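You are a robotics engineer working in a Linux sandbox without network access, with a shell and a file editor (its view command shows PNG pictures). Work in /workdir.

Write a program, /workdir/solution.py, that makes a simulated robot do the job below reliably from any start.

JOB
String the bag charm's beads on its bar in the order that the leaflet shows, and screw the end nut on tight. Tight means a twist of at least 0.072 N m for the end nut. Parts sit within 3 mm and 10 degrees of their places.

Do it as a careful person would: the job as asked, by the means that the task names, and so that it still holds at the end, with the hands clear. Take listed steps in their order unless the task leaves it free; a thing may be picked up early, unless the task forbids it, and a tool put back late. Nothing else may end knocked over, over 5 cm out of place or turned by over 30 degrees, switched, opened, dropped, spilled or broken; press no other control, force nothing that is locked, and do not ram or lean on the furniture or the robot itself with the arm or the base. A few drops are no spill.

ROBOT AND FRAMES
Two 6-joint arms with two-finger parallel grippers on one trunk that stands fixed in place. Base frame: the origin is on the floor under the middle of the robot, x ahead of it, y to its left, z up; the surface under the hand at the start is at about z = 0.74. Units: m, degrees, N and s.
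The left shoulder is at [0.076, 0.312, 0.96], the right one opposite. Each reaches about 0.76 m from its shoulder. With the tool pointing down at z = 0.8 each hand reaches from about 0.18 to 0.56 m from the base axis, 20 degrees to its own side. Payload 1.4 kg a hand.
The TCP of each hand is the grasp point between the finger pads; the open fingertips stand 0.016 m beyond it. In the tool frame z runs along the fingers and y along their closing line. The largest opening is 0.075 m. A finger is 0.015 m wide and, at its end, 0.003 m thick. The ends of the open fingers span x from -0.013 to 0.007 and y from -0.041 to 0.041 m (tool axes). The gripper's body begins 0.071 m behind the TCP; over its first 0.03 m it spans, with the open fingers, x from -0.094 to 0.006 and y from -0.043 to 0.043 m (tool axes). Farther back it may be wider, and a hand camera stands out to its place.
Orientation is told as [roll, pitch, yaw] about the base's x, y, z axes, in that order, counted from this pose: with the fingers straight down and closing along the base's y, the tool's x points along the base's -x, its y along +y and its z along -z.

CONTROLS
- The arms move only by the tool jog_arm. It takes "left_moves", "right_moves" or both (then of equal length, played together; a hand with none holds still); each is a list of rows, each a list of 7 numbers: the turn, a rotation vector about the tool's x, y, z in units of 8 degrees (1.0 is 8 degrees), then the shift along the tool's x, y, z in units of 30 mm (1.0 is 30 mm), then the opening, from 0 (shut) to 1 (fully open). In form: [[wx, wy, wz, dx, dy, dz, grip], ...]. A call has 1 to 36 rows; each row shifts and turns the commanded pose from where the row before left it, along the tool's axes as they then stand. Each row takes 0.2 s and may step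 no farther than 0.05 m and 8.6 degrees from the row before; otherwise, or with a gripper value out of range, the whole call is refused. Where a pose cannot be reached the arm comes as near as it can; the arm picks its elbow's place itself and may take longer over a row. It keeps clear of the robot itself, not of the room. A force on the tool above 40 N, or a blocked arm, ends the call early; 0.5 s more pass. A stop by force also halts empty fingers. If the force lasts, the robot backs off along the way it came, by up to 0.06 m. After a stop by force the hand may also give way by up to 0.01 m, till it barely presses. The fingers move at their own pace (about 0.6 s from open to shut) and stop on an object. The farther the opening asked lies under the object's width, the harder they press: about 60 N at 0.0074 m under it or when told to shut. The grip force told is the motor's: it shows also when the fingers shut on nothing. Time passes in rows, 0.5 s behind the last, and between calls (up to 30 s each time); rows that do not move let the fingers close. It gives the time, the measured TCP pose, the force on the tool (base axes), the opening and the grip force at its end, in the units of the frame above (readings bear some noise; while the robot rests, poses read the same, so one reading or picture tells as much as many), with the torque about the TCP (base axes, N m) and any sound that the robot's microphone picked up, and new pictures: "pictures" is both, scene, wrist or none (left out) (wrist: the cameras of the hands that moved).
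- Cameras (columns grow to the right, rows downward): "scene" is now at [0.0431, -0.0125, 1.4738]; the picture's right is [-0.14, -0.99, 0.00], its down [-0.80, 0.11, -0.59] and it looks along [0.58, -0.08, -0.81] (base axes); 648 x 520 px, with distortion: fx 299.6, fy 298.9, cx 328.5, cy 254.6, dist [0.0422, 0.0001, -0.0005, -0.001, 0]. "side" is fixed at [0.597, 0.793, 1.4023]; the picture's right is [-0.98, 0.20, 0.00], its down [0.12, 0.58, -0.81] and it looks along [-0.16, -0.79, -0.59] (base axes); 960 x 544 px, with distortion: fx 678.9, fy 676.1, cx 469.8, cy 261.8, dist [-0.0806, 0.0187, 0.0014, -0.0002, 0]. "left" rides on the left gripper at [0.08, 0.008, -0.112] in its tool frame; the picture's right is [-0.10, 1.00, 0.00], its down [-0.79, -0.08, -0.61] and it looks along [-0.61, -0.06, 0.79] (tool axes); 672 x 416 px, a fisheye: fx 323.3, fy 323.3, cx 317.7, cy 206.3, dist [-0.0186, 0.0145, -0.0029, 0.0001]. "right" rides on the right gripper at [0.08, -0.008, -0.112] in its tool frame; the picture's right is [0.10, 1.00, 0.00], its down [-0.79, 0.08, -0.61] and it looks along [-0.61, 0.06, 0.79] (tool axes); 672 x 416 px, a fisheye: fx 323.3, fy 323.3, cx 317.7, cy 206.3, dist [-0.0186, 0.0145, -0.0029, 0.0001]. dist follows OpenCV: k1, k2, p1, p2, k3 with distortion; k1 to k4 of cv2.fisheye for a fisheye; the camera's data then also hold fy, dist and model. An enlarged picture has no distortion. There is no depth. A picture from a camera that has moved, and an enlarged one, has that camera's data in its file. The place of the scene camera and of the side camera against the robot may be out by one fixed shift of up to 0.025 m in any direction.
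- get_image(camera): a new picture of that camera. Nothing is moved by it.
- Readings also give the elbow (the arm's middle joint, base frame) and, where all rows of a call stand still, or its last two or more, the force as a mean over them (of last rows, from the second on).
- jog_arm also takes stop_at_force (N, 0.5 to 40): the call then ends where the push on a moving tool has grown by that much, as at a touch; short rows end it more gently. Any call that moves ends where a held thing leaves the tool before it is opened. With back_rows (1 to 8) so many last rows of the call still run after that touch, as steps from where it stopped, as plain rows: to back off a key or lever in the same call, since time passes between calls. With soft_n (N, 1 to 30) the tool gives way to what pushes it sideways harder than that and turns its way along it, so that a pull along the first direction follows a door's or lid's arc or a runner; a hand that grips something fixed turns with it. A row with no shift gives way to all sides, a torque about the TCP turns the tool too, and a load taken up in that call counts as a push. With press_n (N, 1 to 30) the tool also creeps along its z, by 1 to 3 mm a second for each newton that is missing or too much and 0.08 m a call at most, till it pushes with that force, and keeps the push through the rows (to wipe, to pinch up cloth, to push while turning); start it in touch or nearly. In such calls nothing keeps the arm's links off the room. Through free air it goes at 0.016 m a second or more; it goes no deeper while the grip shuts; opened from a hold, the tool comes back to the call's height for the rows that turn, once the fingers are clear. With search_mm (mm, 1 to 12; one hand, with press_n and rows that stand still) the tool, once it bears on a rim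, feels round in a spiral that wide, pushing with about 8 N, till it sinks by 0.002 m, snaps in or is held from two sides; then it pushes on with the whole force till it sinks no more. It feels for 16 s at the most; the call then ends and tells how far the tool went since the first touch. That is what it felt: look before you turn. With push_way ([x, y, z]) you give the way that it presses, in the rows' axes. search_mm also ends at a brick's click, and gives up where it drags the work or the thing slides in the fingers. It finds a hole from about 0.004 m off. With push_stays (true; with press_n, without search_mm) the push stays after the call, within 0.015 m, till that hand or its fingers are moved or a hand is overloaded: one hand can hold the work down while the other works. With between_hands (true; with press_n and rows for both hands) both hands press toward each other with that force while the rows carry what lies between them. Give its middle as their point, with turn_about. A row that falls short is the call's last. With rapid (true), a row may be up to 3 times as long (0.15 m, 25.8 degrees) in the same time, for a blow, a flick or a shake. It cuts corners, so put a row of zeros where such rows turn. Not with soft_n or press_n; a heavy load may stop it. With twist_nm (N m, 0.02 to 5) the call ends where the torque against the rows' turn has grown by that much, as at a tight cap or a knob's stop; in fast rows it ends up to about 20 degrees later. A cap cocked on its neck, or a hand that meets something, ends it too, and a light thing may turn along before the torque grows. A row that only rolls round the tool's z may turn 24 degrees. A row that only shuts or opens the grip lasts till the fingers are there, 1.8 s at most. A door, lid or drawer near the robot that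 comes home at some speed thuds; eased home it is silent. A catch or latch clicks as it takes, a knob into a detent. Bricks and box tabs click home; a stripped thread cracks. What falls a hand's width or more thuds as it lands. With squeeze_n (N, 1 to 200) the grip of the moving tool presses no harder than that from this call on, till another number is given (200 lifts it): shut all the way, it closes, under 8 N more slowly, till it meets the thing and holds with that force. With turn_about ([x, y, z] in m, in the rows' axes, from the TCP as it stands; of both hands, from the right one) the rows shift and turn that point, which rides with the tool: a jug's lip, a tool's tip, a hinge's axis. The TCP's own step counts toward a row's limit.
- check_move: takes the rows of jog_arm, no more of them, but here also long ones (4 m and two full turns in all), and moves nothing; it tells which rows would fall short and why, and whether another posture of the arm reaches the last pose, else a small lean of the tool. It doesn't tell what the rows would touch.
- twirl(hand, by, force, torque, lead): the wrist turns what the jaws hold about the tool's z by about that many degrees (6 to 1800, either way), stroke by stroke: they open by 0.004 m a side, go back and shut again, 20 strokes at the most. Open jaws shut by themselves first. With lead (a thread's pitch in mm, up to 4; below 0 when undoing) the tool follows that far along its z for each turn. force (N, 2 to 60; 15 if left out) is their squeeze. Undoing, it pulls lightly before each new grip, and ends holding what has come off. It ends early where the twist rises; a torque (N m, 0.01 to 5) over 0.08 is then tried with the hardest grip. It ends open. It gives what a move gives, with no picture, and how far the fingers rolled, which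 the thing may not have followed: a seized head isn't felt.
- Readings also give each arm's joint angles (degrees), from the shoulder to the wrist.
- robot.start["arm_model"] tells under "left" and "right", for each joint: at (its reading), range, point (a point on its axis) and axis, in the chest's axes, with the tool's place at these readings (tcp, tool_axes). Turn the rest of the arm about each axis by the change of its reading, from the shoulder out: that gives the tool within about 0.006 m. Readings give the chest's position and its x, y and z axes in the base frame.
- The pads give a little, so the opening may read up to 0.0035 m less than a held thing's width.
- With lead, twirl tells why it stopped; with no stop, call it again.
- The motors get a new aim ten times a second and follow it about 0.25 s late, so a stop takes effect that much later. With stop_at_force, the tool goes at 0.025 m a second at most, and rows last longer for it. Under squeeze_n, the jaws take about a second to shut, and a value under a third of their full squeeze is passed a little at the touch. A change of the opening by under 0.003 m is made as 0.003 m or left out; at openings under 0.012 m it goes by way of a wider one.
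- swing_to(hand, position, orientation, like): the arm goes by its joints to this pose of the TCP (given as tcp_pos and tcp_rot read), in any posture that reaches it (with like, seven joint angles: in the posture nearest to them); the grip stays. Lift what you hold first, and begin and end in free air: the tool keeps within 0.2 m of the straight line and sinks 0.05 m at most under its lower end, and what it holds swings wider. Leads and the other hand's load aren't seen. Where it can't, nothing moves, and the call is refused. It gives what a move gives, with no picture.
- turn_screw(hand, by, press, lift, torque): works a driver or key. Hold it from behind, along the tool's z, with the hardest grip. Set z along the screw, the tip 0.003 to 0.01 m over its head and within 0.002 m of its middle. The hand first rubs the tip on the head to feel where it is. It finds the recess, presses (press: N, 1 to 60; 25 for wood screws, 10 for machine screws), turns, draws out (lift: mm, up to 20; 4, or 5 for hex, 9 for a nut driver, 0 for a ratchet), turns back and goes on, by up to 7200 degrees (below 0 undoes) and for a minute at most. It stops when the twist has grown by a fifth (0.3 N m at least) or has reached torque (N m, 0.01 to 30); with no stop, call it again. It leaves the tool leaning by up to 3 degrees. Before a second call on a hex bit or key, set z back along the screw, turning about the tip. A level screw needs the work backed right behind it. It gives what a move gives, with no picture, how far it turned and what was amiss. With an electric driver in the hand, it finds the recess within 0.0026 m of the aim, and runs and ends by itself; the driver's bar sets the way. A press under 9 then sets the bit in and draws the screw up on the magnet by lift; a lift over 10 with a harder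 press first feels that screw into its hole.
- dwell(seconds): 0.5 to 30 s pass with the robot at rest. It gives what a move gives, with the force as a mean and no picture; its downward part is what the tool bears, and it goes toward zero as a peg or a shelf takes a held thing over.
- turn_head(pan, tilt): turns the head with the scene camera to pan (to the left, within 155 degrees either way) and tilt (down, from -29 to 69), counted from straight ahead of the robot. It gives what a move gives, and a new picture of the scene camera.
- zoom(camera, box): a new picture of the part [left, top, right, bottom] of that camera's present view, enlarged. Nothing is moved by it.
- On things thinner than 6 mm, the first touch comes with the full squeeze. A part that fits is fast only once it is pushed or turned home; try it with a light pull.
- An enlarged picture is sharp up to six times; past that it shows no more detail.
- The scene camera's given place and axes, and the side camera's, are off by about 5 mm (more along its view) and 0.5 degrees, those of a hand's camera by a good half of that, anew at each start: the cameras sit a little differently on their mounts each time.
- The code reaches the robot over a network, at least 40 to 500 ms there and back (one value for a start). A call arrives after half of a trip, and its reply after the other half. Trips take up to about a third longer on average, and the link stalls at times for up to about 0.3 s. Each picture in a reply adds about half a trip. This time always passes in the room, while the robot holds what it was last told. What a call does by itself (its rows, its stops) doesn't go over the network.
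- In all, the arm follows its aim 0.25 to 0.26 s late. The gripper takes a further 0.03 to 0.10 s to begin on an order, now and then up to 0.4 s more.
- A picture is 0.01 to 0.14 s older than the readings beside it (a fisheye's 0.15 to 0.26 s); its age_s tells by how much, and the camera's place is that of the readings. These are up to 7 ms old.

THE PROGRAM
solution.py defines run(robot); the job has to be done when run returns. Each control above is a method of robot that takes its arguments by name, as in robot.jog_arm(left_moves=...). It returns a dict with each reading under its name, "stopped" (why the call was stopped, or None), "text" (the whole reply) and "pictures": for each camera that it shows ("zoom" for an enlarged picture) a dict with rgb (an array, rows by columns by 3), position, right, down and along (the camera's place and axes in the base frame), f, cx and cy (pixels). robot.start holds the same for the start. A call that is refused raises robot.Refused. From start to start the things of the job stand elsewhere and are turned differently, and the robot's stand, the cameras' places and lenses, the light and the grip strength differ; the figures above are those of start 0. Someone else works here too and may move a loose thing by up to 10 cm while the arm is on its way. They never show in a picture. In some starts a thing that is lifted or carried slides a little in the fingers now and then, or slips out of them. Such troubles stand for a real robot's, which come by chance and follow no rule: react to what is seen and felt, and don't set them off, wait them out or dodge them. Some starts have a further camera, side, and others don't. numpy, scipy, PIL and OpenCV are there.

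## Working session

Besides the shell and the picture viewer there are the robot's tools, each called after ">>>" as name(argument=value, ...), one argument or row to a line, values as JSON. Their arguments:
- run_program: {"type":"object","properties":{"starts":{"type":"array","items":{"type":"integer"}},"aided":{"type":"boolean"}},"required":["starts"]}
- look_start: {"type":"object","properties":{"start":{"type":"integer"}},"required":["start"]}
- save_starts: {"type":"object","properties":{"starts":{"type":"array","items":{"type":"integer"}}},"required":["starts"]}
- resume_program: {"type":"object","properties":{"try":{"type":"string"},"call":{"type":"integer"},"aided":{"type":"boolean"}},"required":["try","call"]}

Start 0 reads:
t: 0.0
left_tcp_pos: [0.2522, 0.4739, 0.9955]
left_tcp_rot: [0.6, -0.1, 0.1]
left_contact_force: [0.3, -0.5, 0.1]
left_ft_torque: [0.03, -0.02, 0.04]
left_width: 0.075
left_finger_force: 0.1
left_joint angles: [-36.1, 4.3, 0.0, 96.6, 78.7, 90.4, -36.0]
left_elbow: [0.0922, 0.323, 1.2231]
right_tcp_pos: [0.2692, -0.4499, 0.9947]
right_tcp_rot: [-0.7, 0.0, -0.1]
right_contact_force: [0.9, 0.2, -1.2]
right_ft_torque: [-0.02, -0.02, 0.0]
right_width: 0.075
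right_finger_force: 0.1
right_joint angles: [-30.2, 4.5, 0.0, 96.5, 78.6, 90.7, -30.1]
right_elbow: [0.0951, -0.32, 1.2229]
chest position: [0.0001, -0.0, 0.9598]
chest axes: [[1.0, 0.0, 0.0], [0.0, 1.0, 0.0], [0.0, 0.0, 1.0]]
head pan, tilt: [-8.0, 54.0]
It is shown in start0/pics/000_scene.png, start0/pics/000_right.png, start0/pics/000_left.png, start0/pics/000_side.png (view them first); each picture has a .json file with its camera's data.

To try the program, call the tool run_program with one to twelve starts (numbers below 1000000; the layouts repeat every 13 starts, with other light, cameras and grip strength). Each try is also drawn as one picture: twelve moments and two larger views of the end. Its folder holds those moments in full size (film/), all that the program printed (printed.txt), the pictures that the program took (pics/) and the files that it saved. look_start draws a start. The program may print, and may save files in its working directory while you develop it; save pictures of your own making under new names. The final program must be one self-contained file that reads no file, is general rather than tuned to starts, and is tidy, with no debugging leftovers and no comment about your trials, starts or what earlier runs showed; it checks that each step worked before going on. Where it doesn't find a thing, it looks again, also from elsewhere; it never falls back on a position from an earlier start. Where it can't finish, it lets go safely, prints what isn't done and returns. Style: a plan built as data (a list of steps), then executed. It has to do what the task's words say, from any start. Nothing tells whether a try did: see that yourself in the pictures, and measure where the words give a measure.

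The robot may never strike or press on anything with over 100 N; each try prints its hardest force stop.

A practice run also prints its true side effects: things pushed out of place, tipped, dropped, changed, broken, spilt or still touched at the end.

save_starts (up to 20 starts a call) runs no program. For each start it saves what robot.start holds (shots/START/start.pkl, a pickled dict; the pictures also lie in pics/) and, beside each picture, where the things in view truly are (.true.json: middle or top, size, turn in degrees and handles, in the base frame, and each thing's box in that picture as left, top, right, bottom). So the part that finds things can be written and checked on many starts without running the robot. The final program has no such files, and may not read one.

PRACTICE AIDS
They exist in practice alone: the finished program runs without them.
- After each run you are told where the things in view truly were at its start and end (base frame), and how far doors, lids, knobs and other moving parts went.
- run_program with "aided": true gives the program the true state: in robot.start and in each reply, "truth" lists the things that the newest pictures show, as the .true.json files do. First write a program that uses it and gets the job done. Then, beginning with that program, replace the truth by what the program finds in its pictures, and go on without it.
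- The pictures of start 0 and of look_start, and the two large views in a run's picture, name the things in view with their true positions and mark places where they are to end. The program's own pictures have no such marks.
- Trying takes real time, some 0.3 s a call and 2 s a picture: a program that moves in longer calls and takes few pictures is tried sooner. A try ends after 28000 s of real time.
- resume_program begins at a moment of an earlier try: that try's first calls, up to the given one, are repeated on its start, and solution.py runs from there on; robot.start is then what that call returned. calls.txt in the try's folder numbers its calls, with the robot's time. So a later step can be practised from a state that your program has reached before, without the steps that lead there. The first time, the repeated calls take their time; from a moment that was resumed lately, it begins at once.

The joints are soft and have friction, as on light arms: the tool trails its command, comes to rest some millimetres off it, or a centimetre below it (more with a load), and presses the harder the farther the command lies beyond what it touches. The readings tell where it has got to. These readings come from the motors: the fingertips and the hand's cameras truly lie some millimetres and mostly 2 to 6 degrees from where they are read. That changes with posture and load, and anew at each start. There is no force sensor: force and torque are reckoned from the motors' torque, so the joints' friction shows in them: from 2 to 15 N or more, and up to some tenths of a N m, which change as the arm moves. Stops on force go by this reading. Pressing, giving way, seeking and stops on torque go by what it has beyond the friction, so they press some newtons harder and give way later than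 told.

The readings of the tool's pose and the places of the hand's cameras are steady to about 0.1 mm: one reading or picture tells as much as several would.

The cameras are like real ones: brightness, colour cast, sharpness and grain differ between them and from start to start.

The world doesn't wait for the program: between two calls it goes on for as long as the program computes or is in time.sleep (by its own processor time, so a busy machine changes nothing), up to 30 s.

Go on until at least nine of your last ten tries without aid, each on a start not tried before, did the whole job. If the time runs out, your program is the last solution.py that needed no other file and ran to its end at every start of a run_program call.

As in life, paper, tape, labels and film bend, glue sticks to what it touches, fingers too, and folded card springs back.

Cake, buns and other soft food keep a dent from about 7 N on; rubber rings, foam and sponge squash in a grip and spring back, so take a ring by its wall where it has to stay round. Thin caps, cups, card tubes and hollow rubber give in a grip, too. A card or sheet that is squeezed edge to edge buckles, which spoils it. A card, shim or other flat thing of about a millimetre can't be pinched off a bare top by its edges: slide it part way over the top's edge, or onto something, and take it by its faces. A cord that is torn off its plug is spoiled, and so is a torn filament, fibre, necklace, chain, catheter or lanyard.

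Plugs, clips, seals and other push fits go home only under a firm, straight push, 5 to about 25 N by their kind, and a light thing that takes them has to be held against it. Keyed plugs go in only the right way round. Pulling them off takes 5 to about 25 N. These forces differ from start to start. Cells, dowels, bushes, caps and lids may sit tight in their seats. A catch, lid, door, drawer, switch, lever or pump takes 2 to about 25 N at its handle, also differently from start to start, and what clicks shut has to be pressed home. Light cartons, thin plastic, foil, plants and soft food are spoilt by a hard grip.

```bash
cd /workdir; ls -laR . | head -50; cat start0/pics/*.json; nproc; free -g; python3 -V; pip list 2>/dev/null
```

```text
.:
total 16
drwxr-xr-x  4 agent agent 4096 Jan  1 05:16 .
drwxr-xr-x 22 root  root  4096 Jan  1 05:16 ..
drwxr-xr-x  2 agent agent 4096 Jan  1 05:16 pics
drwxr-xr-x  3 agent agent 4096 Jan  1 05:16 start0

./pics:
total 8
drwxr-xr-x 2 agent agent 4096 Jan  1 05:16 .
drwxr-xr-x 4 agent agent 4096 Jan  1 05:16 ..

./start0:
total 12
drwxr-xr-x 3 agent agent 4096 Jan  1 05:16 .
drwxr-xr-x 4 agent agent 4096 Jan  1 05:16 ..
drwxr-xr-x 2 agent agent 4096 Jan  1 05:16 pics

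./start0/pics:
total 2020
drwxr-xr-x 2 agent agent   4096 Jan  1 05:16 .
drwxr-xr-x 3 agent agent   4096 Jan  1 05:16 ..
-rw-r--r-- 1 agent agent    271 Jan  1  1970 000_left.json
-rw-r--r-- 1 agent agent 384353 Jan  1  1970 000_left.png
-rw-r--r-- 1 agent agent    277 Jan  1  1970 000_right.json
-rw-r--r-- 1 agent agent 397066 Jan  1  1970 000_right.png
-rw-r--r-- 1 agent agent    277 Jan  1  1970 000_scene.json
-rw-r--r-- 1 agent agent 503566 Jan  1  1970 000_scene.png
-rw-r--r-- 1 agent agent    275 Jan  1  1970 000_side.json
-rw-r--r-- 1 agent agent 753890 Jan  1  1970 000_side.png
{"position": [0.172, 0.4798, 1.1067], "right": [0.0938, 0.9955, 0.01], "down": [0.7861, -0.0802, 0.613], "along": [0.611, -0.0497, -0.7901], "f": 323.3, "cx": 317.7, "cy": 206.3, "fy": 323.3, "dist": [-0.0186, 0.0145, -0.0029, 0.0001], "model": "fisheye", "age_s": 0.247}{"position": [0.1894, -0.4554, 1.1061], "right": [-0.0978, 0.9951, -0.0134], "down": [0.7873, 0.0856, 0.6107], "along": [0.6088, 0.0492, -0.7918], "f": 323.3, "cx": 317.7, "cy": 206.3, "fy": 323.3, "dist": [-0.0186, 0.0145, -0.0029, 0.0001], "model": "fisheye", "age_s": 0.209}{"position": [0.0431, -0.0125, 1.4738], "right": [-0.1389, -0.9903, 0.0], "down": [-0.8011, 0.1124, -0.588], "along": [0.5823, -0.0817, -0.8089], "f": 299.6, "cx": 328.5, "cy": 254.6, "fy": 298.9, "dist": [0.0422, 0.0001, -0.0005, -0.001, 0], "model": "radial", "age_s": 0.044}{"position": [0.597, 0.793, 1.4023], "right": [-0.9791, 0.2032, 0.0], "down": [0.1197, 0.5766, -0.8082], "along": [-0.1642, -0.7914, -0.5889], "f": 678.9, "cx": 469.8, "cy": 261.8, "fy": 676.1, "dist": [-0.0806, 0.0187, 0.0014, -0.0002, 0], "model": "radial", "age_s": 0.043}2
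               total        used        free      shared  buff/cache   available
Mem:               3           0           3           0           0           3
Swap:              0           0           0
Python 3.13.15
```

View /workdir/start0/pics/000_scene.png

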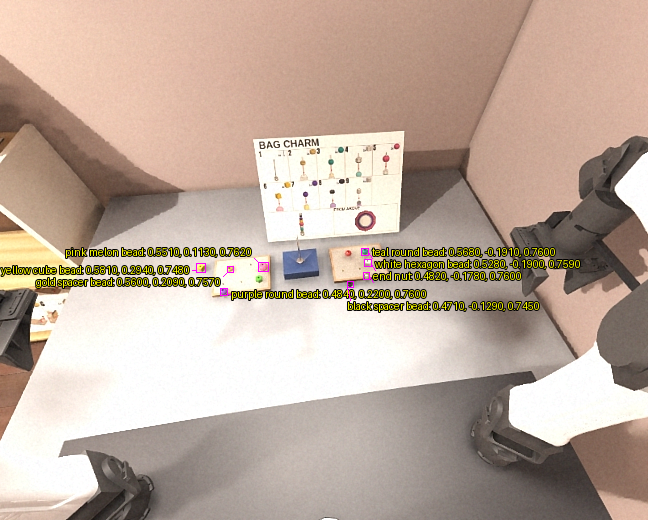

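View /workdir/start0/pics/000_right.png

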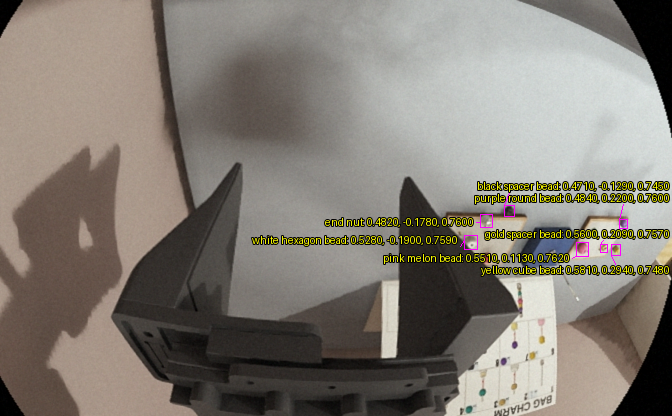

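View /workdir/start0/pics/000_left.png

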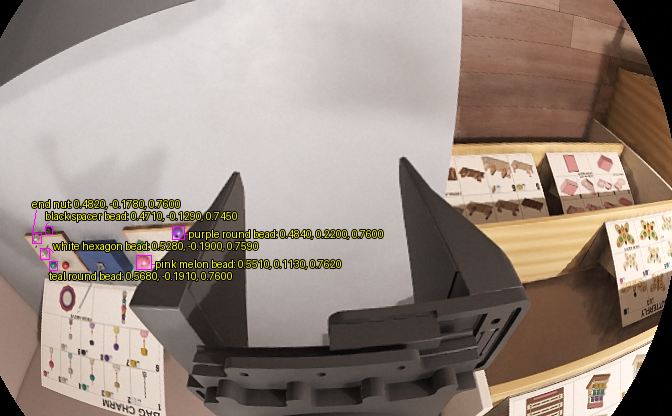

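View /workdir/start0/pics/000_side.png

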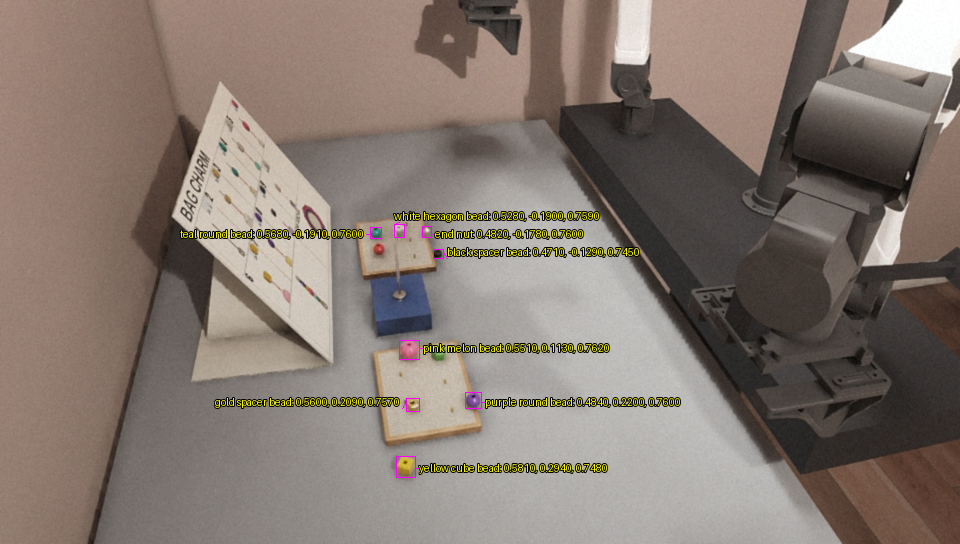

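>>> save_starts(
  starts=[0,1,2,3,4,5,6,7,8,9,10,11,12],
)

```text
shots/0: start.pkl, pics/000_scene.true.json, pics/000_right.true.json, pics/000_left.true.json, pics/000_side.true.json
shots/1: start.pkl, pics/000_scene.true.json, pics/000_right.true.json, pics/000_left.true.json, pics/000_side.true.json
shots/2: start.pkl, pics/000_scene.true.json, pics/000_right.true.json, pics/000_left.true.json, pics/000_side.true.json
shots/3: start.pkl, pics/000_scene.true.json, pics/000_right.true.json, pics/000_left.true.json, pics/000_side.true.json
shots/4: start.pkl, pics/000_scene.true.json, pics/000_right.true.json, pics/000_left.true.json, pics/000_side.true.json
shots/5: start.pkl, pics/000_scene.true.json, pics/000_right.true.json, pics/000_left.true.json, pics/000_side.true.json
shots/6: start.pkl, pics/000_scene.true.json, pics/000_right.true.json, pics/000_left.true.json, pics/000_side.true.json
shots/7: start.pkl, pics/000_scene.true.json, pics/000_right.true.json, pics/000_left.true.json, pics/000_side.true.json
shots/8: start.pkl, pics/000_scene.true.json, pics/000_right.true.json, pics/000_left.true.json, pics/000_side.true.json
shots/9: start.pkl, pics/000_scene.true.json, pics/000_right.true.json, pics/000_left.true.json, pics/000_side.true.json
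shots/10: start.pkl, pics/000_scene.true.json, pics/000_right.true.json, pics/000_left.true.json, pics/000_side.true.json
shots/11: start.pkl, pics/000_scene.true.json, pics/000_right.true.json, pics/000_left.true.json, pics/000_side.true.json
shots/12: start.pkl, pics/000_scene.true.json, pics/000_right.true.json, pics/000_left.true.json, pics/000_side.true.json
```

```bash
cd /workdir; ls -R shots | head -40; cat shots/0/pics/*scene.true.json; python3 -c "import cv2,scipy,numpy,PIL;print(cv2.__version__,scipy.__version__,numpy.__version__,PIL.__version__)"; python3 -c "import matplotlib; print(matplotlib.__version__)"; python3 -c "import sklearn";python3 -c "import torch"; python3 -c "import mujoco"; which gcc
```

```text
shots:
0
1
10
11
12
2
3
4
5
6
7
8
9

shots/0:
pics
start.pkl

shots/0/pics:
000_left.json
000_left.png
000_left.true.json
000_right.json
000_right.png
000_right.true.json
000_scene.json
000_scene.png
000_scene.true.json
000_side.json
000_side.png
000_side.true.json

shots/1:
pics
start.pkl

shots/1/pics:
000_left.json
000_left.png
{"time_s": 0.0, "things": [{"name": "gold spacer bead", "centre": [0.56, 0.209, 0.757], "size": [0.016, 0.016, 0.01], "yaw": -131.0, "tilt": 0, "foot_top_z": [0.752, 0.762], "box": [227, 266, 233, 272]}, {"name": "teal round bead", "centre": [0.568, -0.191, 0.76], "size": [0.02, 0.02, 0.017], "yaw": 21.0, "tilt": 0, "foot_top_z": [0.752, 0.769], "box": [361, 248, 368, 255]}, {"name": "white hexagon bead", "centre": [0.528, -0.19, 0.759], "size": [0.018, 0.021, 0.015], "yaw": -69.0, "tilt": 0, "foot_top_z": [0.752, 0.767], "box": [364, 259, 371, 266]}, {"name": "pink melon bead", "centre": [0.551, 0.113, 0.762], "size": [0.027, 0.027, 0.021], "yaw": 86.0, "tilt": 0, "foot_top_z": [0.752, 0.773], "box": [258, 262, 268, 271]},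 {"name": "yellow cube bead", "centre": [0.581, 0.294, 0.748], "size": [0.023, 0.023, 0.016], "yaw": 105.0, "tilt": 180, "foot_top_z": [0.74, 0.756], "box": [196, 263, 205, 272]}, {"name": "purple round bead", "centre": [0.484, 0.22, 0.76], "size": [0.02, 0.02, 0.017], "yaw": 172.0, "tilt": 0, "foot_top_z": [0.752, 0.769], "box": [220, 288, 227, 295]}, {"name": "black spacer bead", "centre": [0.471, -0.129, 0.745], "size": [0.016, 0.016, 0.01], "yaw": -89.0, "tilt": 0, "foot_top_z": [0.74, 0.75], "box": [347, 281, 353, 287]}, {"name": "end nut", "centre": [0.482, -0.178, 0.76], "size": [0.016, 0.016, 0.017], "yaw": -145.0, "tilt": 0, "foot_top_z": [0.752, 0.769], "box": [363, 272, 369, 279]}]}4.12.0 1.16.1 2.3.5 12.3.0Traceback (most recent call last):
  File "<string>", line 1, in <module>
    import matplotlib; print(matplotlib.__version__)
    ^^^^^^^^^^^^^^^^^
ModuleNotFoundError: No module named 'matplotlib'
Traceback (most recent call last):
  File "<string>", line 1, in <module>
    import sklearn
ModuleNotFoundError: No module named 'sklearn'
Traceback (most recent call last):
  File "<string>", line 1, in <module>
    import torch
ModuleNotFoundError: No module named 'torch'
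which: no gcc in (/usr/local/sbin:/usr/local/bin:/usr/sbin:/usr/bin:/sbin:/bin)
```

```bash
cd /workdir; cat > /tmp/a.py <<'E'
import json,glob,pickle
for s in range(13):
    print('---',s)
    seen={}
    for c in ['scene','side','left','right']:
        try:
            for t in json.load(open(f'shots/{s}/pics/000_{c}.true.json'))['things']:
                seen[t['name']]=t
        except Exception as e: print(c,e)
    for n,t in seen.items():
        print(n,t['centre'],t['size'],t['yaw'],t['tilt'],t['foot_top_z'],{k:v for k,v in t.items() if k not in ('name','centre','size','yaw','tilt','foot_top_z','box')})
d=pickle.load(open('shots/0/start.pkl','rb'))
for k,v in d.items():
    if k=='pictures': print(k,{c:{a:(b if a!='rgb' else b.shape) for a,b in p.items()} for c,p in v.items()})
    else: print(k,v)
E
python3 /tmp/a.py
```

```text
--- 0
gold spacer bead [0.56, 0.209, 0.757] [0.016, 0.016, 0.01] -131.0 0 [0.752, 0.762] {}
teal round bead [0.568, -0.191, 0.76] [0.02, 0.02, 0.017] 21.0 0 [0.752, 0.769] {}
white hexagon bead [0.528, -0.19, 0.759] [0.018, 0.021, 0.015] -69.0 0 [0.752, 0.767] {}
pink melon bead [0.551, 0.113, 0.762] [0.027, 0.027, 0.021] 86.0 0 [0.752, 0.773] {}
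yellow cube bead [0.581, 0.294, 0.748] [0.023, 0.023, 0.016] 105.0 180 [0.74, 0.756] {}
purple round bead [0.484, 0.22, 0.76] [0.02, 0.02, 0.017] 172.0 0 [0.752, 0.769] {}
black spacer bead [0.471, -0.129, 0.745] [0.016, 0.016, 0.01] -89.0 0 [0.74, 0.75] {}
end nut [0.482, -0.178, 0.76] [0.016, 0.016, 0.017] -145.0 0 [0.752, 0.769] {}
--- 1
gold spacer bead [0.542, 0.15, 0.757] [0.016, 0.016, 0.01] 75.0 0 [0.752, 0.762] {}
teal round bead [0.624, -0.177, 0.749] [0.02, 0.02, 0.017] -33.0 102 [0.735, 0.764] {}
white hexagon bead [0.592, -0.086, 0.749] [0.018, 0.021, 0.015] 101.0 90 [0.74, 0.758] {}
pink melon bead [0.525, 0.25, 0.762] [0.027, 0.027, 0.021] 155.0 0 [0.752, 0.773] {}
yellow cube bead [0.474, 0.27, 0.76] [0.023, 0.023, 0.016] 86.0 0 [0.752, 0.768] {}
purple round bead [0.577, 0.136, 0.76] [0.02, 0.02, 0.017] -70.0 0 [0.752, 0.769] {}
black spacer bead [0.469, -0.185, 0.747] [0.016, 0.016, 0.01] 91.0 90 [0.737, 0.758] {}
end nut [0.487, -0.021, 0.748] [0.016, 0.016, 0.017] -117.0 87 [0.737, 0.759] {}
green hexagon bead [0.498, 0.154, 0.759] [0.018, 0.021, 0.015] -90.0 0 [0.752, 0.767] {}
bead board [0.526, 0.204, 0.749] [0.16, 0.12, 0.019] -90.0 0 [0.74, 0.759] {}
red round bead [0.553, -0.114, 0.76] [0.02, 0.02, 0.017] -80.0 0 [0.752, 0.769] {}
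charm bar [0.55, 0.055, 0.819] [0.024, 0.019, 0.14] -90.0 0 [0.749, 0.889] {}
beading block [0.55, 0.055, 0.756] [0.1, 0.08, 0.032] -90.0 0 [0.74, 0.772] {}
--- 2
gold spacer bead [0.552, 0.285, 0.757] [0.016, 0.016, 0.01] 126.0 0 [0.752, 0.762] {}
teal round bead [0.427, 0.01, 0.748] [0.02, 0.02, 0.017] 35.0 0 [0.74, 0.757] {}
white hexagon bead [0.556, -0.174, 0.747] [0.018, 0.021, 0.015] -42.0 180 [0.74, 0.755] {}
pink melon bead [0.583, 0.327, 0.762] [0.027, 0.027, 0.021] 2.0 0 [0.752, 0.773] {}
yellow cube bead [0.555, 0.222, 0.76] [0.023, 0.023, 0.016] 40.0 0 [0.752, 0.768] {}
purple round bead [0.468, 0.225, 0.748] [0.02, 0.02, 0.017] -147.0 0 [0.74, 0.757] {}
black spacer bead [0.511, 0.042, 0.745] [0.016, 0.016, 0.01] 87.0 180 [0.74, 0.75] {}
end nut [0.643, -0.067, 0.748] [0.016, 0.016, 0.017] -97.0 88 [0.737, 0.759] {}
green hexagon bead [0.511, 0.227, 0.759] [0.018, 0.021, 0.015] -93.0 0 [0.752, 0.767] {}
bead board [0.54, -0.065, 0.749] [0.16, 0.12, 0.019] -90.0 0 [0.74, 0.759] {}
charm bar [0.55, 0.105, 0.819] [0.024, 0.019, 0.14] -90.0 0 [0.749, 0.889] {}
beading block [0.55, 0.105, 0.756] [0.1, 0.08, 0.032] -90.0 0 [0.74, 0.772] {}
red round bead [0.568, -0.04, 0.76] [0.02, 0.02, 0.017] -90.0 0 [0.752, 0.769] {}
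--- 3
gold spacer bead [0.524, 0.202, 0.757] [0.016, 0.016, 0.01] 150.0 0 [0.752, 0.762] {}
teal round bead [0.526, -0.25, 0.76] [0.02, 0.02, 0.017] -66.0 0 [0.752, 0.769] {}
white hexagon bead [0.49, -0.125, 0.747] [0.018, 0.021, 0.015] -81.0 0 [0.74, 0.755] {}
pink melon bead [0.544, 0.153, 0.762] [0.027, 0.027, 0.021] -90.0 0 [0.752, 0.773] {}
yellow cube bead [0.485, 0.2, 0.76] [0.023, 0.023, 0.016] 99.0 0 [0.752, 0.768] {}
purple round bead [0.643, 0.211, 0.748] [0.02, 0.02, 0.017] -105.0 0 [0.74, 0.757] {}
black spacer bead [0.589, -0.234, 0.757] [0.016, 0.016, 0.01] -15.0 0 [0.752, 0.762] {}
end nut [0.52, -0.29, 0.76] [0.016, 0.016, 0.017] 160.0 0 [0.752, 0.769] {}
bead board [0.54, -0.215, 0.749] [0.16, 0.12, 0.019] -90.0 0 [0.74, 0.759] {}
--- 4
gold spacer bead [0.597, 0.261, 0.747] [0.016, 0.016, 0.01] -171.0 90 [0.737, 0.758] {}
teal round bead [0.626, -0.115, 0.749] [0.02, 0.02, 0.017] 118.0 51 [0.734, 0.765] {}
white hexagon bead [0.503, 0.051, 0.759] [0.018, 0.021, 0.015] 29.0 0 [0.752, 0.767] {}
pink melon bead [0.525, 0.341, 0.762] [0.027, 0.027, 0.021] -32.0 0 [0.752, 0.773] {}
yellow cube bead [0.59, 0.327, 0.76] [0.023, 0.023, 0.016] -180.0 0 [0.752, 0.768] {}
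purple round bead [0.584, 0.414, 0.76] [0.02, 0.02, 0.017] -174.0 0 [0.752, 0.769] {}
black spacer bead [0.471, -0.031, 0.745] [0.016, 0.016, 0.01] 2.0 0 [0.74, 0.75] {}
end nut [0.468, -0.097, 0.748] [0.016, 0.016, 0.017] 150.0 87 [0.737, 0.759] {}
bead board [0.535, 0.338, 0.749] [0.16, 0.12, 0.019] -82.0 0 [0.74, 0.759] {}
green hexagon bead [0.514, 0.285, 0.759] [0.018, 0.021, 0.015] -82.0 0 [0.752, 0.767] {}
--- 5
gold spacer bead [0.485, 0.196, 0.757] [0.016, 0.016, 0.01] 14.0 0 [0.752, 0.762] {}
teal round bead [0.49, -0.222, 0.76] [0.02, 0.02, 0.017] -9.0 0 [0.752, 0.769] {}
white hexagon bead [0.505, -0.076, 0.759] [0.018, 0.021, 0.015] 61.0 0 [0.752, 0.767] {}
pink melon bead [0.592, 0.187, 0.762] [0.027, 0.027, 0.021] -70.0 0 [0.752, 0.773] {}
yellow cube bead [0.567, 0.28, 0.748] [0.023, 0.023, 0.016] -1.0 90 [0.732, 0.764] {}
purple round bead [0.415, 0.145, 0.749] [0.02, 0.02, 0.017] 25.0 51 [0.734, 0.765] {}
black spacer bead [0.482, -0.17, 0.757] [0.016, 0.016, 0.01] -174.0 0 [0.752, 0.762] {}
end nut [0.597, -0.247, 0.749] [0.016, 0.016, 0.017] -107.0 0 [0.74, 0.757] {}
--- 6
gold spacer bead [0.53, 0.233, 0.757] [0.016, 0.016, 0.01] -130.0 0 [0.752, 0.762] {}
teal round bead [0.523, -0.306, 0.749] [0.02, 0.02, 0.017] 95.0 51 [0.734, 0.765] {}
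white hexagon bead [0.489, -0.186, 0.759] [0.018, 0.021, 0.015] 80.0 0 [0.752, 0.767] {}
pink melon bead [0.523, 0.165, 0.762] [0.027, 0.027, 0.021] 73.0 0 [0.752, 0.773] {}
yellow cube bead [0.467, 0.085, 0.748] [0.023, 0.023, 0.016] -102.0 0 [0.74, 0.756] {}
purple round bead [0.617, 0.306, 0.749] [0.02, 0.02, 0.017] 48.0 51 [0.734, 0.765] {}
black spacer bead [0.499, -0.087, 0.757] [0.016, 0.016, 0.01] -7.0 0 [0.752, 0.762] {}
end nut [0.579, -0.09, 0.76] [0.016, 0.016, 0.017] 115.0 0 [0.752, 0.769] {}
bead board [0.531, -0.166, 0.749] [0.16, 0.12, 0.019] -92.0 0 [0.74, 0.759] {}
red round bead [0.56, -0.142, 0.76] [0.02, 0.02, 0.017] -92.0 0 [0.752, 0.769] {}
charm bar [0.55, 0.005, 0.819] [0.024, 0.019, 0.14] -90.0 0 [0.749, 0.889] {}
beading block [0.55, 0.005, 0.756] [0.1, 0.08, 0.032] -90.0 0 [0.74, 0.772] {}
green hexagon bead [0.51, 0.121, 0.759] [0.018, 0.021, 0.015] -91.0 0 [0.752, 0.767] {}
--- 7
gold spacer bead [0.609, 0.068, 0.747] [0.016, 0.016, 0.01] -166.0 26 [0.738, 0.756] {}
teal round bead [0.495, -0.255, 0.76] [0.02, 0.02, 0.017] 89.0 0 [0.752, 0.769] {}
white hexagon bead [0.443, -0.155, 0.75] [0.018, 0.021, 0.015] -117.0 131 [0.739, 0.762] {}
pink melon bead [0.514, 0.199, 0.762] [0.027, 0.027, 0.021] 20.0 0 [0.752, 0.773] {}
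yellow cube bead [0.548, 0.128, 0.76] [0.023, 0.023, 0.016] -67.0 0 [0.752, 0.768] {}
purple round bead [0.422, 0.184, 0.749] [0.02, 0.02, 0.017] 68.0 78 [0.735, 0.764] {}
black spacer bead [0.526, -0.173, 0.757] [0.016, 0.016, 0.01] 176.0 0 [0.752, 0.762] {}
end nut [0.496, -0.216, 0.76] [0.016, 0.016, 0.017] -7.0 0 [0.752, 0.769] {}
bead board [0.531, -0.239, 0.749] [0.16, 0.12, 0.019] -95.0 0 [0.74, 0.759] {}
charm bar [0.55, -0.045, 0.819] [0.024, 0.019, 0.14] -90.0 0 [0.749, 0.889] {}
red round bead [0.561, -0.216, 0.76] [0.02, 0.02, 0.017] -95.0 0 [0.752, 0.769] {}
beading block [0.55, -0.045, 0.756] [0.1, 0.08, 0.032] -90.0 0 [0.74, 0.772] {}
green hexagon bead [0.512, 0.075, 0.759] [0.018, 0.021, 0.015] -90.0 0 [0.752, 0.767] {}
--- 8
gold spacer bead [0.458, 0.173, 0.745] [0.016, 0.016, 0.01] -71.0 180 [0.74, 0.75] {}
teal round bead [0.492, -0.092, 0.76] [0.02, 0.02, 0.017] -34.0 0 [0.752, 0.769] {}
white hexagon bead [0.633, -0.19, 0.747] [0.018, 0.021, 0.015] -59.0 180 [0.74, 0.755] {}
pink melon bead [0.57, 0.182, 0.762] [0.027, 0.027, 0.021] -90.0 0 [0.752, 0.773] {}
yellow cube bead [0.458, 0.099, 0.748] [0.023, 0.023, 0.016] 106.0 90 [0.732, 0.764] {}
purple round bead [0.609, 0.263, 0.749] [0.02, 0.02, 0.017] -77.0 129 [0.734, 0.765] {}
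black spacer bead [0.539, -0.255, 0.745] [0.016, 0.016, 0.01] -58.0 0 [0.74, 0.75] {}
end nut [0.531, -0.087, 0.76] [0.016, 0.016, 0.017] -15.0 0 [0.752, 0.769] {}
bead board [0.542, 0.157, 0.749] [0.16, 0.12, 0.019] -90.0 0 [0.74, 0.759] {}
charm bar [0.55, 0.005, 0.819] [0.024, 0.019, 0.14] -90.0 0 [0.749, 0.889] {}
red round bead [0.568, -0.14, 0.76] [0.02, 0.02, 0.017] -90.0 0 [0.752, 0.769] {}
beading block [0.55, 0.005, 0.756] [0.1, 0.08, 0.032] -90.0 0 [0.74, 0.772] {}
green hexagon bead [0.514, 0.107, 0.759] [0.018, 0.021, 0.015] -90.0 0 [0.752, 0.767] {}
--- 9
gold spacer bead [0.547, 0.186, 0.757] [0.016, 0.016, 0.01] 6.0 0 [0.752, 0.762] {}
teal round bead [0.556, -0.075, 0.748] [0.02, 0.02, 0.017] 15.0 0 [0.74, 0.757] {}
white hexagon bead [0.522, -0.242, 0.759] [0.018, 0.021, 0.015] 18.0 0 [0.752, 0.767] {}
pink melon bead [0.588, 0.113, 0.762] [0.027, 0.027, 0.021] 179.0 0 [0.752, 0.773] {}
yellow cube bead [0.578, 0.237, 0.76] [0.023, 0.023, 0.016] 48.0 0 [0.752, 0.768] {}
purple round bead [0.501, 0.246, 0.76] [0.02, 0.02, 0.017] -15.0 0 [0.752, 0.769] {}
black spacer bead [0.449, -0.16, 0.745] [0.016, 0.016, 0.01] -90.0 180 [0.74, 0.75] {}
end nut [0.571, -0.233, 0.76] [0.016, 0.016, 0.017] 78.0 0 [0.752, 0.769] {}
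--- 10
gold spacer bead [0.568, 0.232, 0.757] [0.016, 0.016, 0.01] 132.0 0 [0.752, 0.762] {}
teal round bead [0.503, -0.102, 0.76] [0.02, 0.02, 0.017] 97.0 0 [0.752, 0.769] {}
white hexagon bead [0.486, -0.209, 0.747] [0.018, 0.021, 0.015] -43.0 0 [0.74, 0.755] {}
pink melon bead [0.57, 0.144, 0.762] [0.027, 0.027, 0.021] -39.0 0 [0.752, 0.773] {}
yellow cube bead [0.553, 0.195, 0.76] [0.023, 0.023, 0.016] -90.0 0 [0.752, 0.768] {}
purple round bead [0.635, 0.286, 0.749] [0.02, 0.02, 0.017] -121.0 102 [0.735, 0.764] {}
black spacer bead [0.502, -0.025, 0.745] [0.016, 0.016, 0.01] -92.0 0 [0.74, 0.75] {}
end nut [0.561, -0.243, 0.748] [0.016, 0.016, 0.017] 175.0 87 [0.737, 0.759] {}
--- 11
gold spacer bead [0.469, 0.26, 0.747] [0.016, 0.016, 0.01] -96.0 90 [0.737, 0.758] {}
teal round bead [0.508, -0.137, 0.76] [0.02, 0.02, 0.017] -87.0 0 [0.752, 0.769] {}
white hexagon bead [0.59, 0.014, 0.759] [0.018, 0.021, 0.015] -170.0 0 [0.752, 0.767] {}
pink melon bead [0.563, 0.357, 0.762] [0.027, 0.027, 0.021] 47.0 0 [0.752, 0.773] {}
yellow cube bead [0.568, 0.295, 0.76] [0.023, 0.023, 0.016] 17.0 0 [0.752, 0.768] {}
purple round bead [0.571, 0.179, 0.749] [0.02, 0.02, 0.017] -146.0 129 [0.734, 0.765] {}
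black spacer bead [0.514, -0.08, 0.757] [0.016, 0.016, 0.01] -79.0 0 [0.752, 0.762] {}
end nut [0.53, -0.025, 0.76] [0.016, 0.016, 0.017] 39.0 0 [0.752, 0.769] {}
green hexagon bead [0.511, 0.242, 0.759] [0.018, 0.021, 0.015] -94.0 0 [0.752, 0.767] {}
bead board [0.543, 0.29, 0.749] [0.16, 0.12, 0.019] -94.0 0 [0.74, 0.759] {}
charm bar [0.55, 0.105, 0.819] [0.024, 0.019, 0.14] -90.0 0 [0.749, 0.889] {}
beading block [0.55, 0.105, 0.756] [0.1, 0.08, 0.032] -90.0 0 [0.74, 0.772] {}
--- 12
gold spacer bead [0.54, 0.121, 0.757] [0.016, 0.016, 0.01] 176.0 0 [0.752, 0.762] {}
teal round bead [0.419, -0.111, 0.749] [0.02, 0.02, 0.017] -88.0 129 [0.734, 0.765] {}
white hexagon bead [0.463, -0.316, 0.747] [0.018, 0.021, 0.015] -118.0 180 [0.74, 0.755] {}
pink melon bead [0.559, 0.169, 0.762] [0.027, 0.027, 0.021] -157.0 0 [0.752, 0.773] {}
yellow cube bead [0.614, 0.057, 0.748] [0.023, 0.023, 0.016] 102.0 90 [0.732, 0.764] {}
purple round bead [0.445, 0.187, 0.748] [0.02, 0.02, 0.017] 138.0 180 [0.74, 0.757] {}
black spacer bead [0.548, -0.135, 0.757] [0.016, 0.016, 0.01] -52.0 0 [0.752, 0.762] {}
end nut [0.536, -0.179, 0.76] [0.016, 0.016, 0.017] 37.0 0 [0.752, 0.769] {}
bead board [0.541, -0.207, 0.749] [0.16, 0.12, 0.019] -94.0 0 [0.74, 0.759] {}
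red round bead [0.571, -0.184, 0.76] [0.02, 0.02, 0.017] -94.0 0 [0.752, 0.769] {}
charm bar [0.55, -0.045, 0.819] [0.024, 0.019, 0.14] -90.0 0 [0.749, 0.889] {}
beading block [0.55, -0.045, 0.756] [0.1, 0.08, 0.032] -90.0 0 [0.74, 0.772] {}
green hexagon bead [0.514, 0.076, 0.759] [0.018, 0.021, 0.015] -92.0 0 [0.752, 0.767] {}
stopped None
text t: 0.0
left_tcp_pos: [0.2522, 0.4739, 0.9955]
left_tcp_rot: [0.6, -0.1, 0.1]
left_contact_force: [0.3, -0.5, 0.1]
left_ft_torque: [0.03, -0.02, 0.04]
left_width: 0.075
left_finger_force: 0.1
left_joint angles: [-36.1, 4.3, 0.0, 96.6, 78.7, 90.4, -36.0]
left_elbow: [0.0922, 0.323, 1.2231]
right_tcp_pos: [0.2692, -0.4499, 0.9947]
right_tcp_rot: [-0.7, 0.0, -0.1]
right_contact_force: [0.9, 0.2, -1.2]
right_ft_torque: [-0.02, -0.02, 0.0]
right_width: 0.075
right_finger_force: 0.1
right_joint angles: [-30.2, 4.5, 0.0, 96.5, 78.6, 90.7, -30.1]
right_elbow: [0.0951, -0.32, 1.2229]
chest position: [0.0001, -0.0, 0.9598]
chest axes: [[1.0, 0.0, 0.0], [0.0, 1.0, 0.0], [0.0, 0.0, 1.0]]
head pan, tilt: [-8.0, 54.0]
t 0.0
left_tcp_pos [0.2522, 0.4739, 0.9955]
left_tcp_rot [0.6, -0.1, 0.1]
left_contact_force [0.3, -0.5, 0.1]
left_ft_torque [0.03, -0.02, 0.04]
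left_width 0.075
left_finger_force 0.1
left_joint angles [-36.1, 4.3, 0.0, 96.6, 78.7, 90.4, -36.0]
left_elbow [0.0922, 0.323, 1.2231]
right_tcp_pos [0.2692, -0.4499, 0.9947]
right_tcp_rot [-0.7, 0.0, -0.1]
right_contact_force [0.9, 0.2, -1.2]
right_ft_torque [-0.02, -0.02, 0.0]
right_width 0.075
right_finger_force 0.1
right_joint angles [-30.2, 4.5, 0.0, 96.5, 78.6, 90.7, -30.1]
right_elbow [0.0951, -0.32, 1.2229]
chest position [0.0001, -0.0, 0.9598]
chest axes [[1.0, 0.0, 0.0], [0.0, 1.0, 0.0], [0.0, 0.0, 1.0]]
head pan, tilt [-8.0, 54.0]
pictures {'scene': {'position': array([ 0.0431, -0.0125,  1.4738]), 'right': array([-0.1389, -0.9903,  0.    ]), 'down': array([-0.8011,  0.1124, -0.588 ]), 'along': array([ 0.5823, -0.0817, -0.8089]), 'f': 299.6, 'cx': 328.5, 'cy': 254.6, 'fy': 298.9, 'dist': array([ 0.0422,  0.0001, -0.0005, -0.001 ,  0.    ]), 'model': 'radial', 'age_s': 0.044, 'rgb': (520, 648, 3)}, 'right': {'position': array([ 0.1894, -0.4554,  1.1061]), 'right': array([-0.0978,  0.9951, -0.0134]), 'down': array([0.7873, 0.0856, 0.6107]), 'along': array([ 0.6088,  0.0492, -0.7918]), 'f': 323.3, 'cx': 317.7, 'cy': 206.3, 'fy': 323.3, 'dist': array([-0.0186,  0.0145, -0.0029,  0.0001]), 'model': 'fisheye', 'age_s': 0.209, 'rgb': (416, 672, 3)}, 'left': {'position': array([0.172 , 0.4798, 1.1067]), 'right': array([0.0938, 0.9955, 0.01  ]), 'down': array([ 0.7861, -0.0802,  0.613 ]), 'along': array([ 0.611 , -0.0497, -0.7901]), 'f': 323.3, 'cx': 317.7, 'cy': 206.3, 'fy': 323.3, 'dist': array([-0.0186,  0.0145, -0.0029,  0.0001]), 'model': 'fisheye', 'age_s': 0.247, 'rgb': (416, 672, 3)}, 'side': {'position': array([0.597 , 0.793 , 1.4023]), 'right': array([-0.9791,  0.2032,  0.    ]), 'down': array([ 0.1197,  0.5766, -0.8082]), 'along': array([-0.1642, -0.7914, -0.5889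]), 'f': 678.9, 'cx': 469.8, 'cy': 261.8, 'fy': 676.1, 'dist': array([-0.0806,  0.0187,  0.0014, -0.0002,  0.    ]), 'model': 'radial', 'age_s': 0.043, 'rgb': (544, 960, 3)}}
arm_model {'left': {'at': [-36.14, 4.27, 0.0, 96.58, 78.71, 90.45, -36.04], 'range': [[-148.0, 173.0], [-88.0, 118.0], [0.0, 0.0], [2.0, 175.0], [-88.0, 88.0], [2.0, 178.0], [-118.0, 118.0]], 'point': [[0.06, 0.3, -0.0409], [0.0762, 0.3118, 0.0], [0.0762, 0.3118, 0.0], [0.0921, 0.3234, 0.2633], [0.2955, 0.472, 0.2761], [0.3278, 0.4956, 0.2024], [0.296, 0.4727, 0.1668]], 'axis': [[0.0, 0.0, -1.0], [-0.5898, 0.8076, 0.0], [0.0, 0.0, 0.0], [-0.5898, 0.8076, 0.0], [-0.5898, 0.8076, 0.0], [0.8075, 0.5898, 0.0076], [-0.0016, -0.0108, 0.9999]], 'slides': [False, False, False, False, False, False, False], 'tcp': [0.2522, 0.474, 0.0357], 'tool_axes': [[-1.0, -0.0017, -0.0016], [-0.0018, 0.9999, 0.0108], [0.0016, 0.0108, -0.9999]]}, 'right': {'at': [-30.21, 4.51, 0.0, 96.55, 78.59, 90.66, -30.11], 'range': [[-148.0, 173.0], [-88.0, 118.0], [0.0, 0.0], [2.0, 175.0], [-88.0, 88.0], [2.0, 178.0], [-118.0, 118.0]], 'point': [[0.06, -0.3, -0.0409], [0.0773, -0.31, 0.0], [0.0773, -0.31, 0.0], [0.0952, -0.3205, 0.2632], [0.313, -0.4473, 0.2751], [0.3475, -0.4674, 0.2013], [0.3133, -0.448, 0.1658]], 'axis': [[0.0, 0.0, 1.0], [0.5031, 0.8642, 0.0], [0.0, 0.0, 0.0], [0.5031, 0.8642, 0.0], [0.5031, 0.8642, 0.0], [-0.8642, 0.5031, -0.0061], [-0.0006, -0.0131, -0.9999]], 'slides': [False, False, False, False, False, False, False], 'tcp': [0.2693, -0.4496, 0.0348], 'tool_axes': [[-1.0, 0.0018, 0.0006], [0.0018, 0.9999, -0.0131], [-0.0006, -0.0131, -0.9999]]}}
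```

```bash
cd /workdir; cat > /tmp/b.py <<'E'
import cv2,numpy as np
ims=[cv2.imread(f'shots/{s}/pics/000_scene.png') for s in range(12)]
print([i.shape for i in ims])
ims=[cv2.resize(i,(648,520)) for i in ims]
cv2.imwrite('/tmp/m1.png',np.vstack([np.hstack(ims[i*3:i*3+3]) for i in range(2)]))
cv2.imwrite('/tmp/m2.png',np.vstack([np.hstack(ims[i*3:i*3+3]) for i in range(2,4)]))
E
python3 /tmp/b.py; for s in 0 1 2 3 4 5 6 7 8 9 10 11 12; do cat shots/$s/pics/000_scene.json; echo; done;  for s in 0 1 2 3 4 ; do cat shots/$s/pics/000_left.json; echo; cat shots/$s/pics/000_side.json; echo; done
```

```text
[(520, 648, 3), (520, 648, 3), (520, 648, 3), (520, 648, 3), (520, 648, 3), (520, 648, 3), (520, 648, 3), (520, 648, 3), (520, 648, 3), (520, 648, 3), (520, 648, 3), (520, 648, 3)]
{"position": [0.0431, -0.0125, 1.4738], "right": [-0.1389, -0.9903, 0.0], "down": [-0.8011, 0.1124, -0.588], "along": [0.5823, -0.0817, -0.8089], "f": 299.6, "cx": 328.5, "cy": 254.6, "fy": 298.9, "dist": [0.0422, 0.0001, -0.0005, -0.001, 0], "model": "radial", "age_s": 0.044}
{"position": [0.0401, 0.0124, 1.4706], "right": [0.143, -0.9897, 0.0], "down": [-0.8209, -0.1186, -0.5586], "along": [0.5529, 0.0799, -0.8294], "f": 315.0, "cx": 328.5, "cy": 254.6, "fy": 314.3, "dist": [0.0422, 0.0001, -0.0005, -0.001, 0], "model": "radial", "age_s": 0.131}
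{"position": [0.0412, 0.0056, 1.4711], "right": [0.0637, -0.998, 0.0], "down": [-0.8247, -0.0526, -0.5631], "along": [0.5619, 0.0359, -0.8264], "f": 325.9, "cx": 328.5, "cy": 254.6, "fy": 325.2, "dist": [0.0422, 0.0001, -0.0005, -0.001, 0], "model": "radial", "age_s": 0.114}
{"position": [0.0541, -0.02, 1.4896], "right": [-0.1955, -0.9807, 0.0], "down": [-0.6879, 0.1371, -0.7127], "along": [0.699, -0.1393, -0.7015], "f": 281.0, "cx": 328.5, "cy": 254.6, "fy": 280.4, "dist": [0.0422, 0.0001, -0.0005, -0.001, 0], "model": "radial", "age_s": 0.013}
{"position": [0.0413, 0.0406, 1.4814], "right": [0.422, -0.9066, 0.0], "down": [-0.6873, -0.3199, -0.6521], "along": [0.5912, 0.2752, -0.7581], "f": 242.5, "cx": 328.5, "cy": 254.6, "fy": 242.0, "dist": [0.0422, 0.0001, -0.0005, -0.001, 0], "model": "radial", "age_s": 0.045}
{"position": [0.0403, 0.0207, 1.4724], "right": [0.2339, -0.9723, 0.0], "down": [-0.7948, -0.1912, -0.5759], "along": [0.56, 0.1347, -0.8175], "f": 293.7, "cx": 328.5, "cy": 254.6, "fy": 293.0, "dist": [0.0422, 0.0001, -0.0005, -0.001, 0], "model": "radial", "age_s": 0.036}
{"position": [0.0275, 0.0037, 1.4588], "right": [0.0506, -0.9987, 0.0], "down": [-0.9016, -0.0456, -0.4303], "along": [0.4297, 0.0218, -0.9027], "f": 300.3, "cx": 328.5, "cy": 254.6, "fy": 299.7, "dist": [0.0422, 0.0001, -0.0005, -0.001, 0], "model": "radial", "age_s": 0.126}
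{"position": [0.0422, 0.0054, 1.4722], "right": [0.0614, -0.9981, 0.0], "down": [-0.8183, -0.0503, -0.5725], "along": [0.5714, 0.0351, -0.8199], "f": 265.1, "cx": 328.5, "cy": 254.6, "fy": 264.6, "dist": [0.0422, 0.0001, -0.0005, -0.001, 0], "model": "radial", "age_s": 0.053}
{"position": [0.042, 0.0059, 1.472], "right": [0.0666, -0.9978, 0.0], "down": [-0.8188, -0.0547, -0.5715], "along": [0.5702, 0.0381, -0.8206], "f": 274.8, "cx": 328.5, "cy": 254.6, "fy": 274.2, "dist": [0.0422, 0.0001, -0.0005, -0.001, 0], "model": "radial", "age_s": 0.042}
{"position": [0.0422, -0.0121, 1.4729], "right": [-0.1355, -0.9908, 0.0], "down": [-0.8077, 0.1104, -0.5791], "along": [0.5738, -0.0785, -0.8152], "f": 325.7, "cx": 328.5, "cy": 254.6, "fy": 325.0, "dist": [0.0422, 0.0001, -0.0005, -0.001, 0], "model": "radial", "age_s": 0.04}
{"position": [0.0285, 0.0035, 1.4595], "right": [0.0465, -0.9989, 0.0], "down": [-0.8972, -0.0418, -0.4397], "along": [0.4392, 0.0204, -0.8982], "f": 288.1, "cx": 328.5, "cy": 254.6, "fy": 287.5, "dist": [0.0422, 0.0001, -0.0005, -0.001, 0], "model": "radial", "age_s": 0.04}
{"position": [0.0456, 0.0309, 1.482], "right": [0.3193, -0.9476, 0.0], "down": [-0.7148, -0.2409, -0.6565], "along": [0.6221, 0.2096, -0.7543], "f": 242.1, "cx": 328.5, "cy": 254.6, "fy": 241.6, "dist": [0.0422, 0.0001, -0.0005, -0.001, 0], "model": "radial", "age_s": 0.039}
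{"position": [0.0394, -0.0017, 1.469], "right": [-0.0196, -0.9998, 0.0], "down": [-0.8394, 0.0164, -0.5432], "along": [0.5431, -0.0106, -0.8396], "f": 264.3, "cx": 328.5, "cy": 254.6, "fy": 263.7, "dist": [0.0422, 0.0001, -0.0005, -0.001, 0], "model": "radial", "age_s": 0.116}
{"position": [0.172, 0.4798, 1.1067], "right": [0.0938, 0.9955, 0.01], "down": [0.7861, -0.0802, 0.613], "along": [0.611, -0.0497, -0.7901], "f": 323.3, "cx": 317.7, "cy": 206.3, "fy": 323.3, "dist": [-0.0186, 0.0145, -0.0029, 0.0001], "model": "fisheye", "age_s": 0.247}
{"position": [0.597, 0.793, 1.4023], "right": [-0.9791, 0.2032, 0.0], "down": [0.1197, 0.5766, -0.8082], "along": [-0.1642, -0.7914, -0.5889], "f": 678.9, "cx": 469.8, "cy": 261.8, "fy": 676.1, "dist": [-0.0806, 0.0187, 0.0014, -0.0002, 0], "model": "radial", "age_s": 0.043}
{"position": [0.2096, 0.1751, 1.1081], "right": [0.0959, 0.9954, -0.0043], "down": [0.7902, -0.0736, 0.6084], "along": [0.6053, -0.0618, -0.7936], "f": 323.3, "cx": 317.7, "cy": 206.3, "fy": 323.3, "dist": [-0.0186, 0.0145, -0.0029, 0.0001], "model": "fisheye", "age_s": 0.187}
{"position": [0.2919, 0.4781, 1.5739], "right": [-0.9183, -0.3958, 0.0], "down": [-0.3315, 0.7692, -0.5462], "along": [0.2162, -0.5016, -0.8376], "f": 608.8, "cx": 469.8, "cy": 261.8, "fy": 606.3, "dist": [-0.0806, 0.0187, 0.0014, -0.0002, 0], "model": "radial", "age_s": 0.116}
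{"position": [0.2314, 0.2492, 1.1082], "right": [0.0972, 0.9953, -0.0013], "down": [0.7918, -0.0766, 0.6059], "along": [0.603, -0.0599, -0.7955], "f": 323.3, "cx": 317.7, "cy": 206.3, "fy": 323.3, "dist": [-0.0186, 0.0145, -0.0029, 0.0001], "model": "fisheye", "age_s": 0.186}
{"position": [0.3248, 0.6575, 1.4002], "right": [-0.9619, -0.2733, 0.0], "down": [-0.1801, 0.6339, -0.7522], "along": [0.2056, -0.7235, -0.659], "f": 651.0, "cx": 469.8, "cy": 261.8, "fy": 648.4, "dist": [-0.0806, 0.0187, 0.0014, -0.0002, 0], "model": "radial", "age_s": 0.099}
{"position": [0.179, 0.4674, 1.1064], "right": [0.0952, 0.9953, 0.0134], "down": [0.7877, -0.0835, 0.6104], "along": [0.6087, -0.0476, -0.792], "f": 323.3, "cx": 317.7, "cy": 206.3, "fy": 323.3, "dist": [-0.0186, 0.0145, -0.0029, 0.0001], "model": "fisheye", "age_s": 0.221}
{"position": [0.1804, -0.5007, 1.665], "right": [0.8644, -0.5028, 0.0], "down": [-0.4062, -0.6984, -0.5892], "along": [0.2963, 0.5093, -0.808], "f": 699.6, "cx": 469.8, "cy": 261.8, "fy": 696.8, "dist": [-0.0806, 0.0187, 0.0014, -0.0002, 0], "model": "radial", "age_s": 0.051}
{"position": [0.1312, 0.5205, 1.1072], "right": [0.0969, 0.9953, 0.0079], "down": [0.7872, -0.0815, 0.6113], "along": [0.6091, -0.0529, -0.7913], "f": 323.3, "cx": 317.7, "cy": 206.3, "fy": 323.3, "dist": [-0.0186, 0.0145, -0.0029, 0.0001], "model": "fisheye", "age_s": 0.224}
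{"position": [0.2459, 0.6541, 1.6287], "right": [-0.896, -0.444, 0.0], "down": [-0.3577, 0.722, -0.5922], "along": [0.2629, -0.5307, -0.8058], "f": 699.6, "cx": 469.8, "cy": 261.8, "fy": 696.8, "dist": [-0.0806, 0.0187, 0.0014, -0.0002, 0], "model": "radial", "age_s": 0.047}
```

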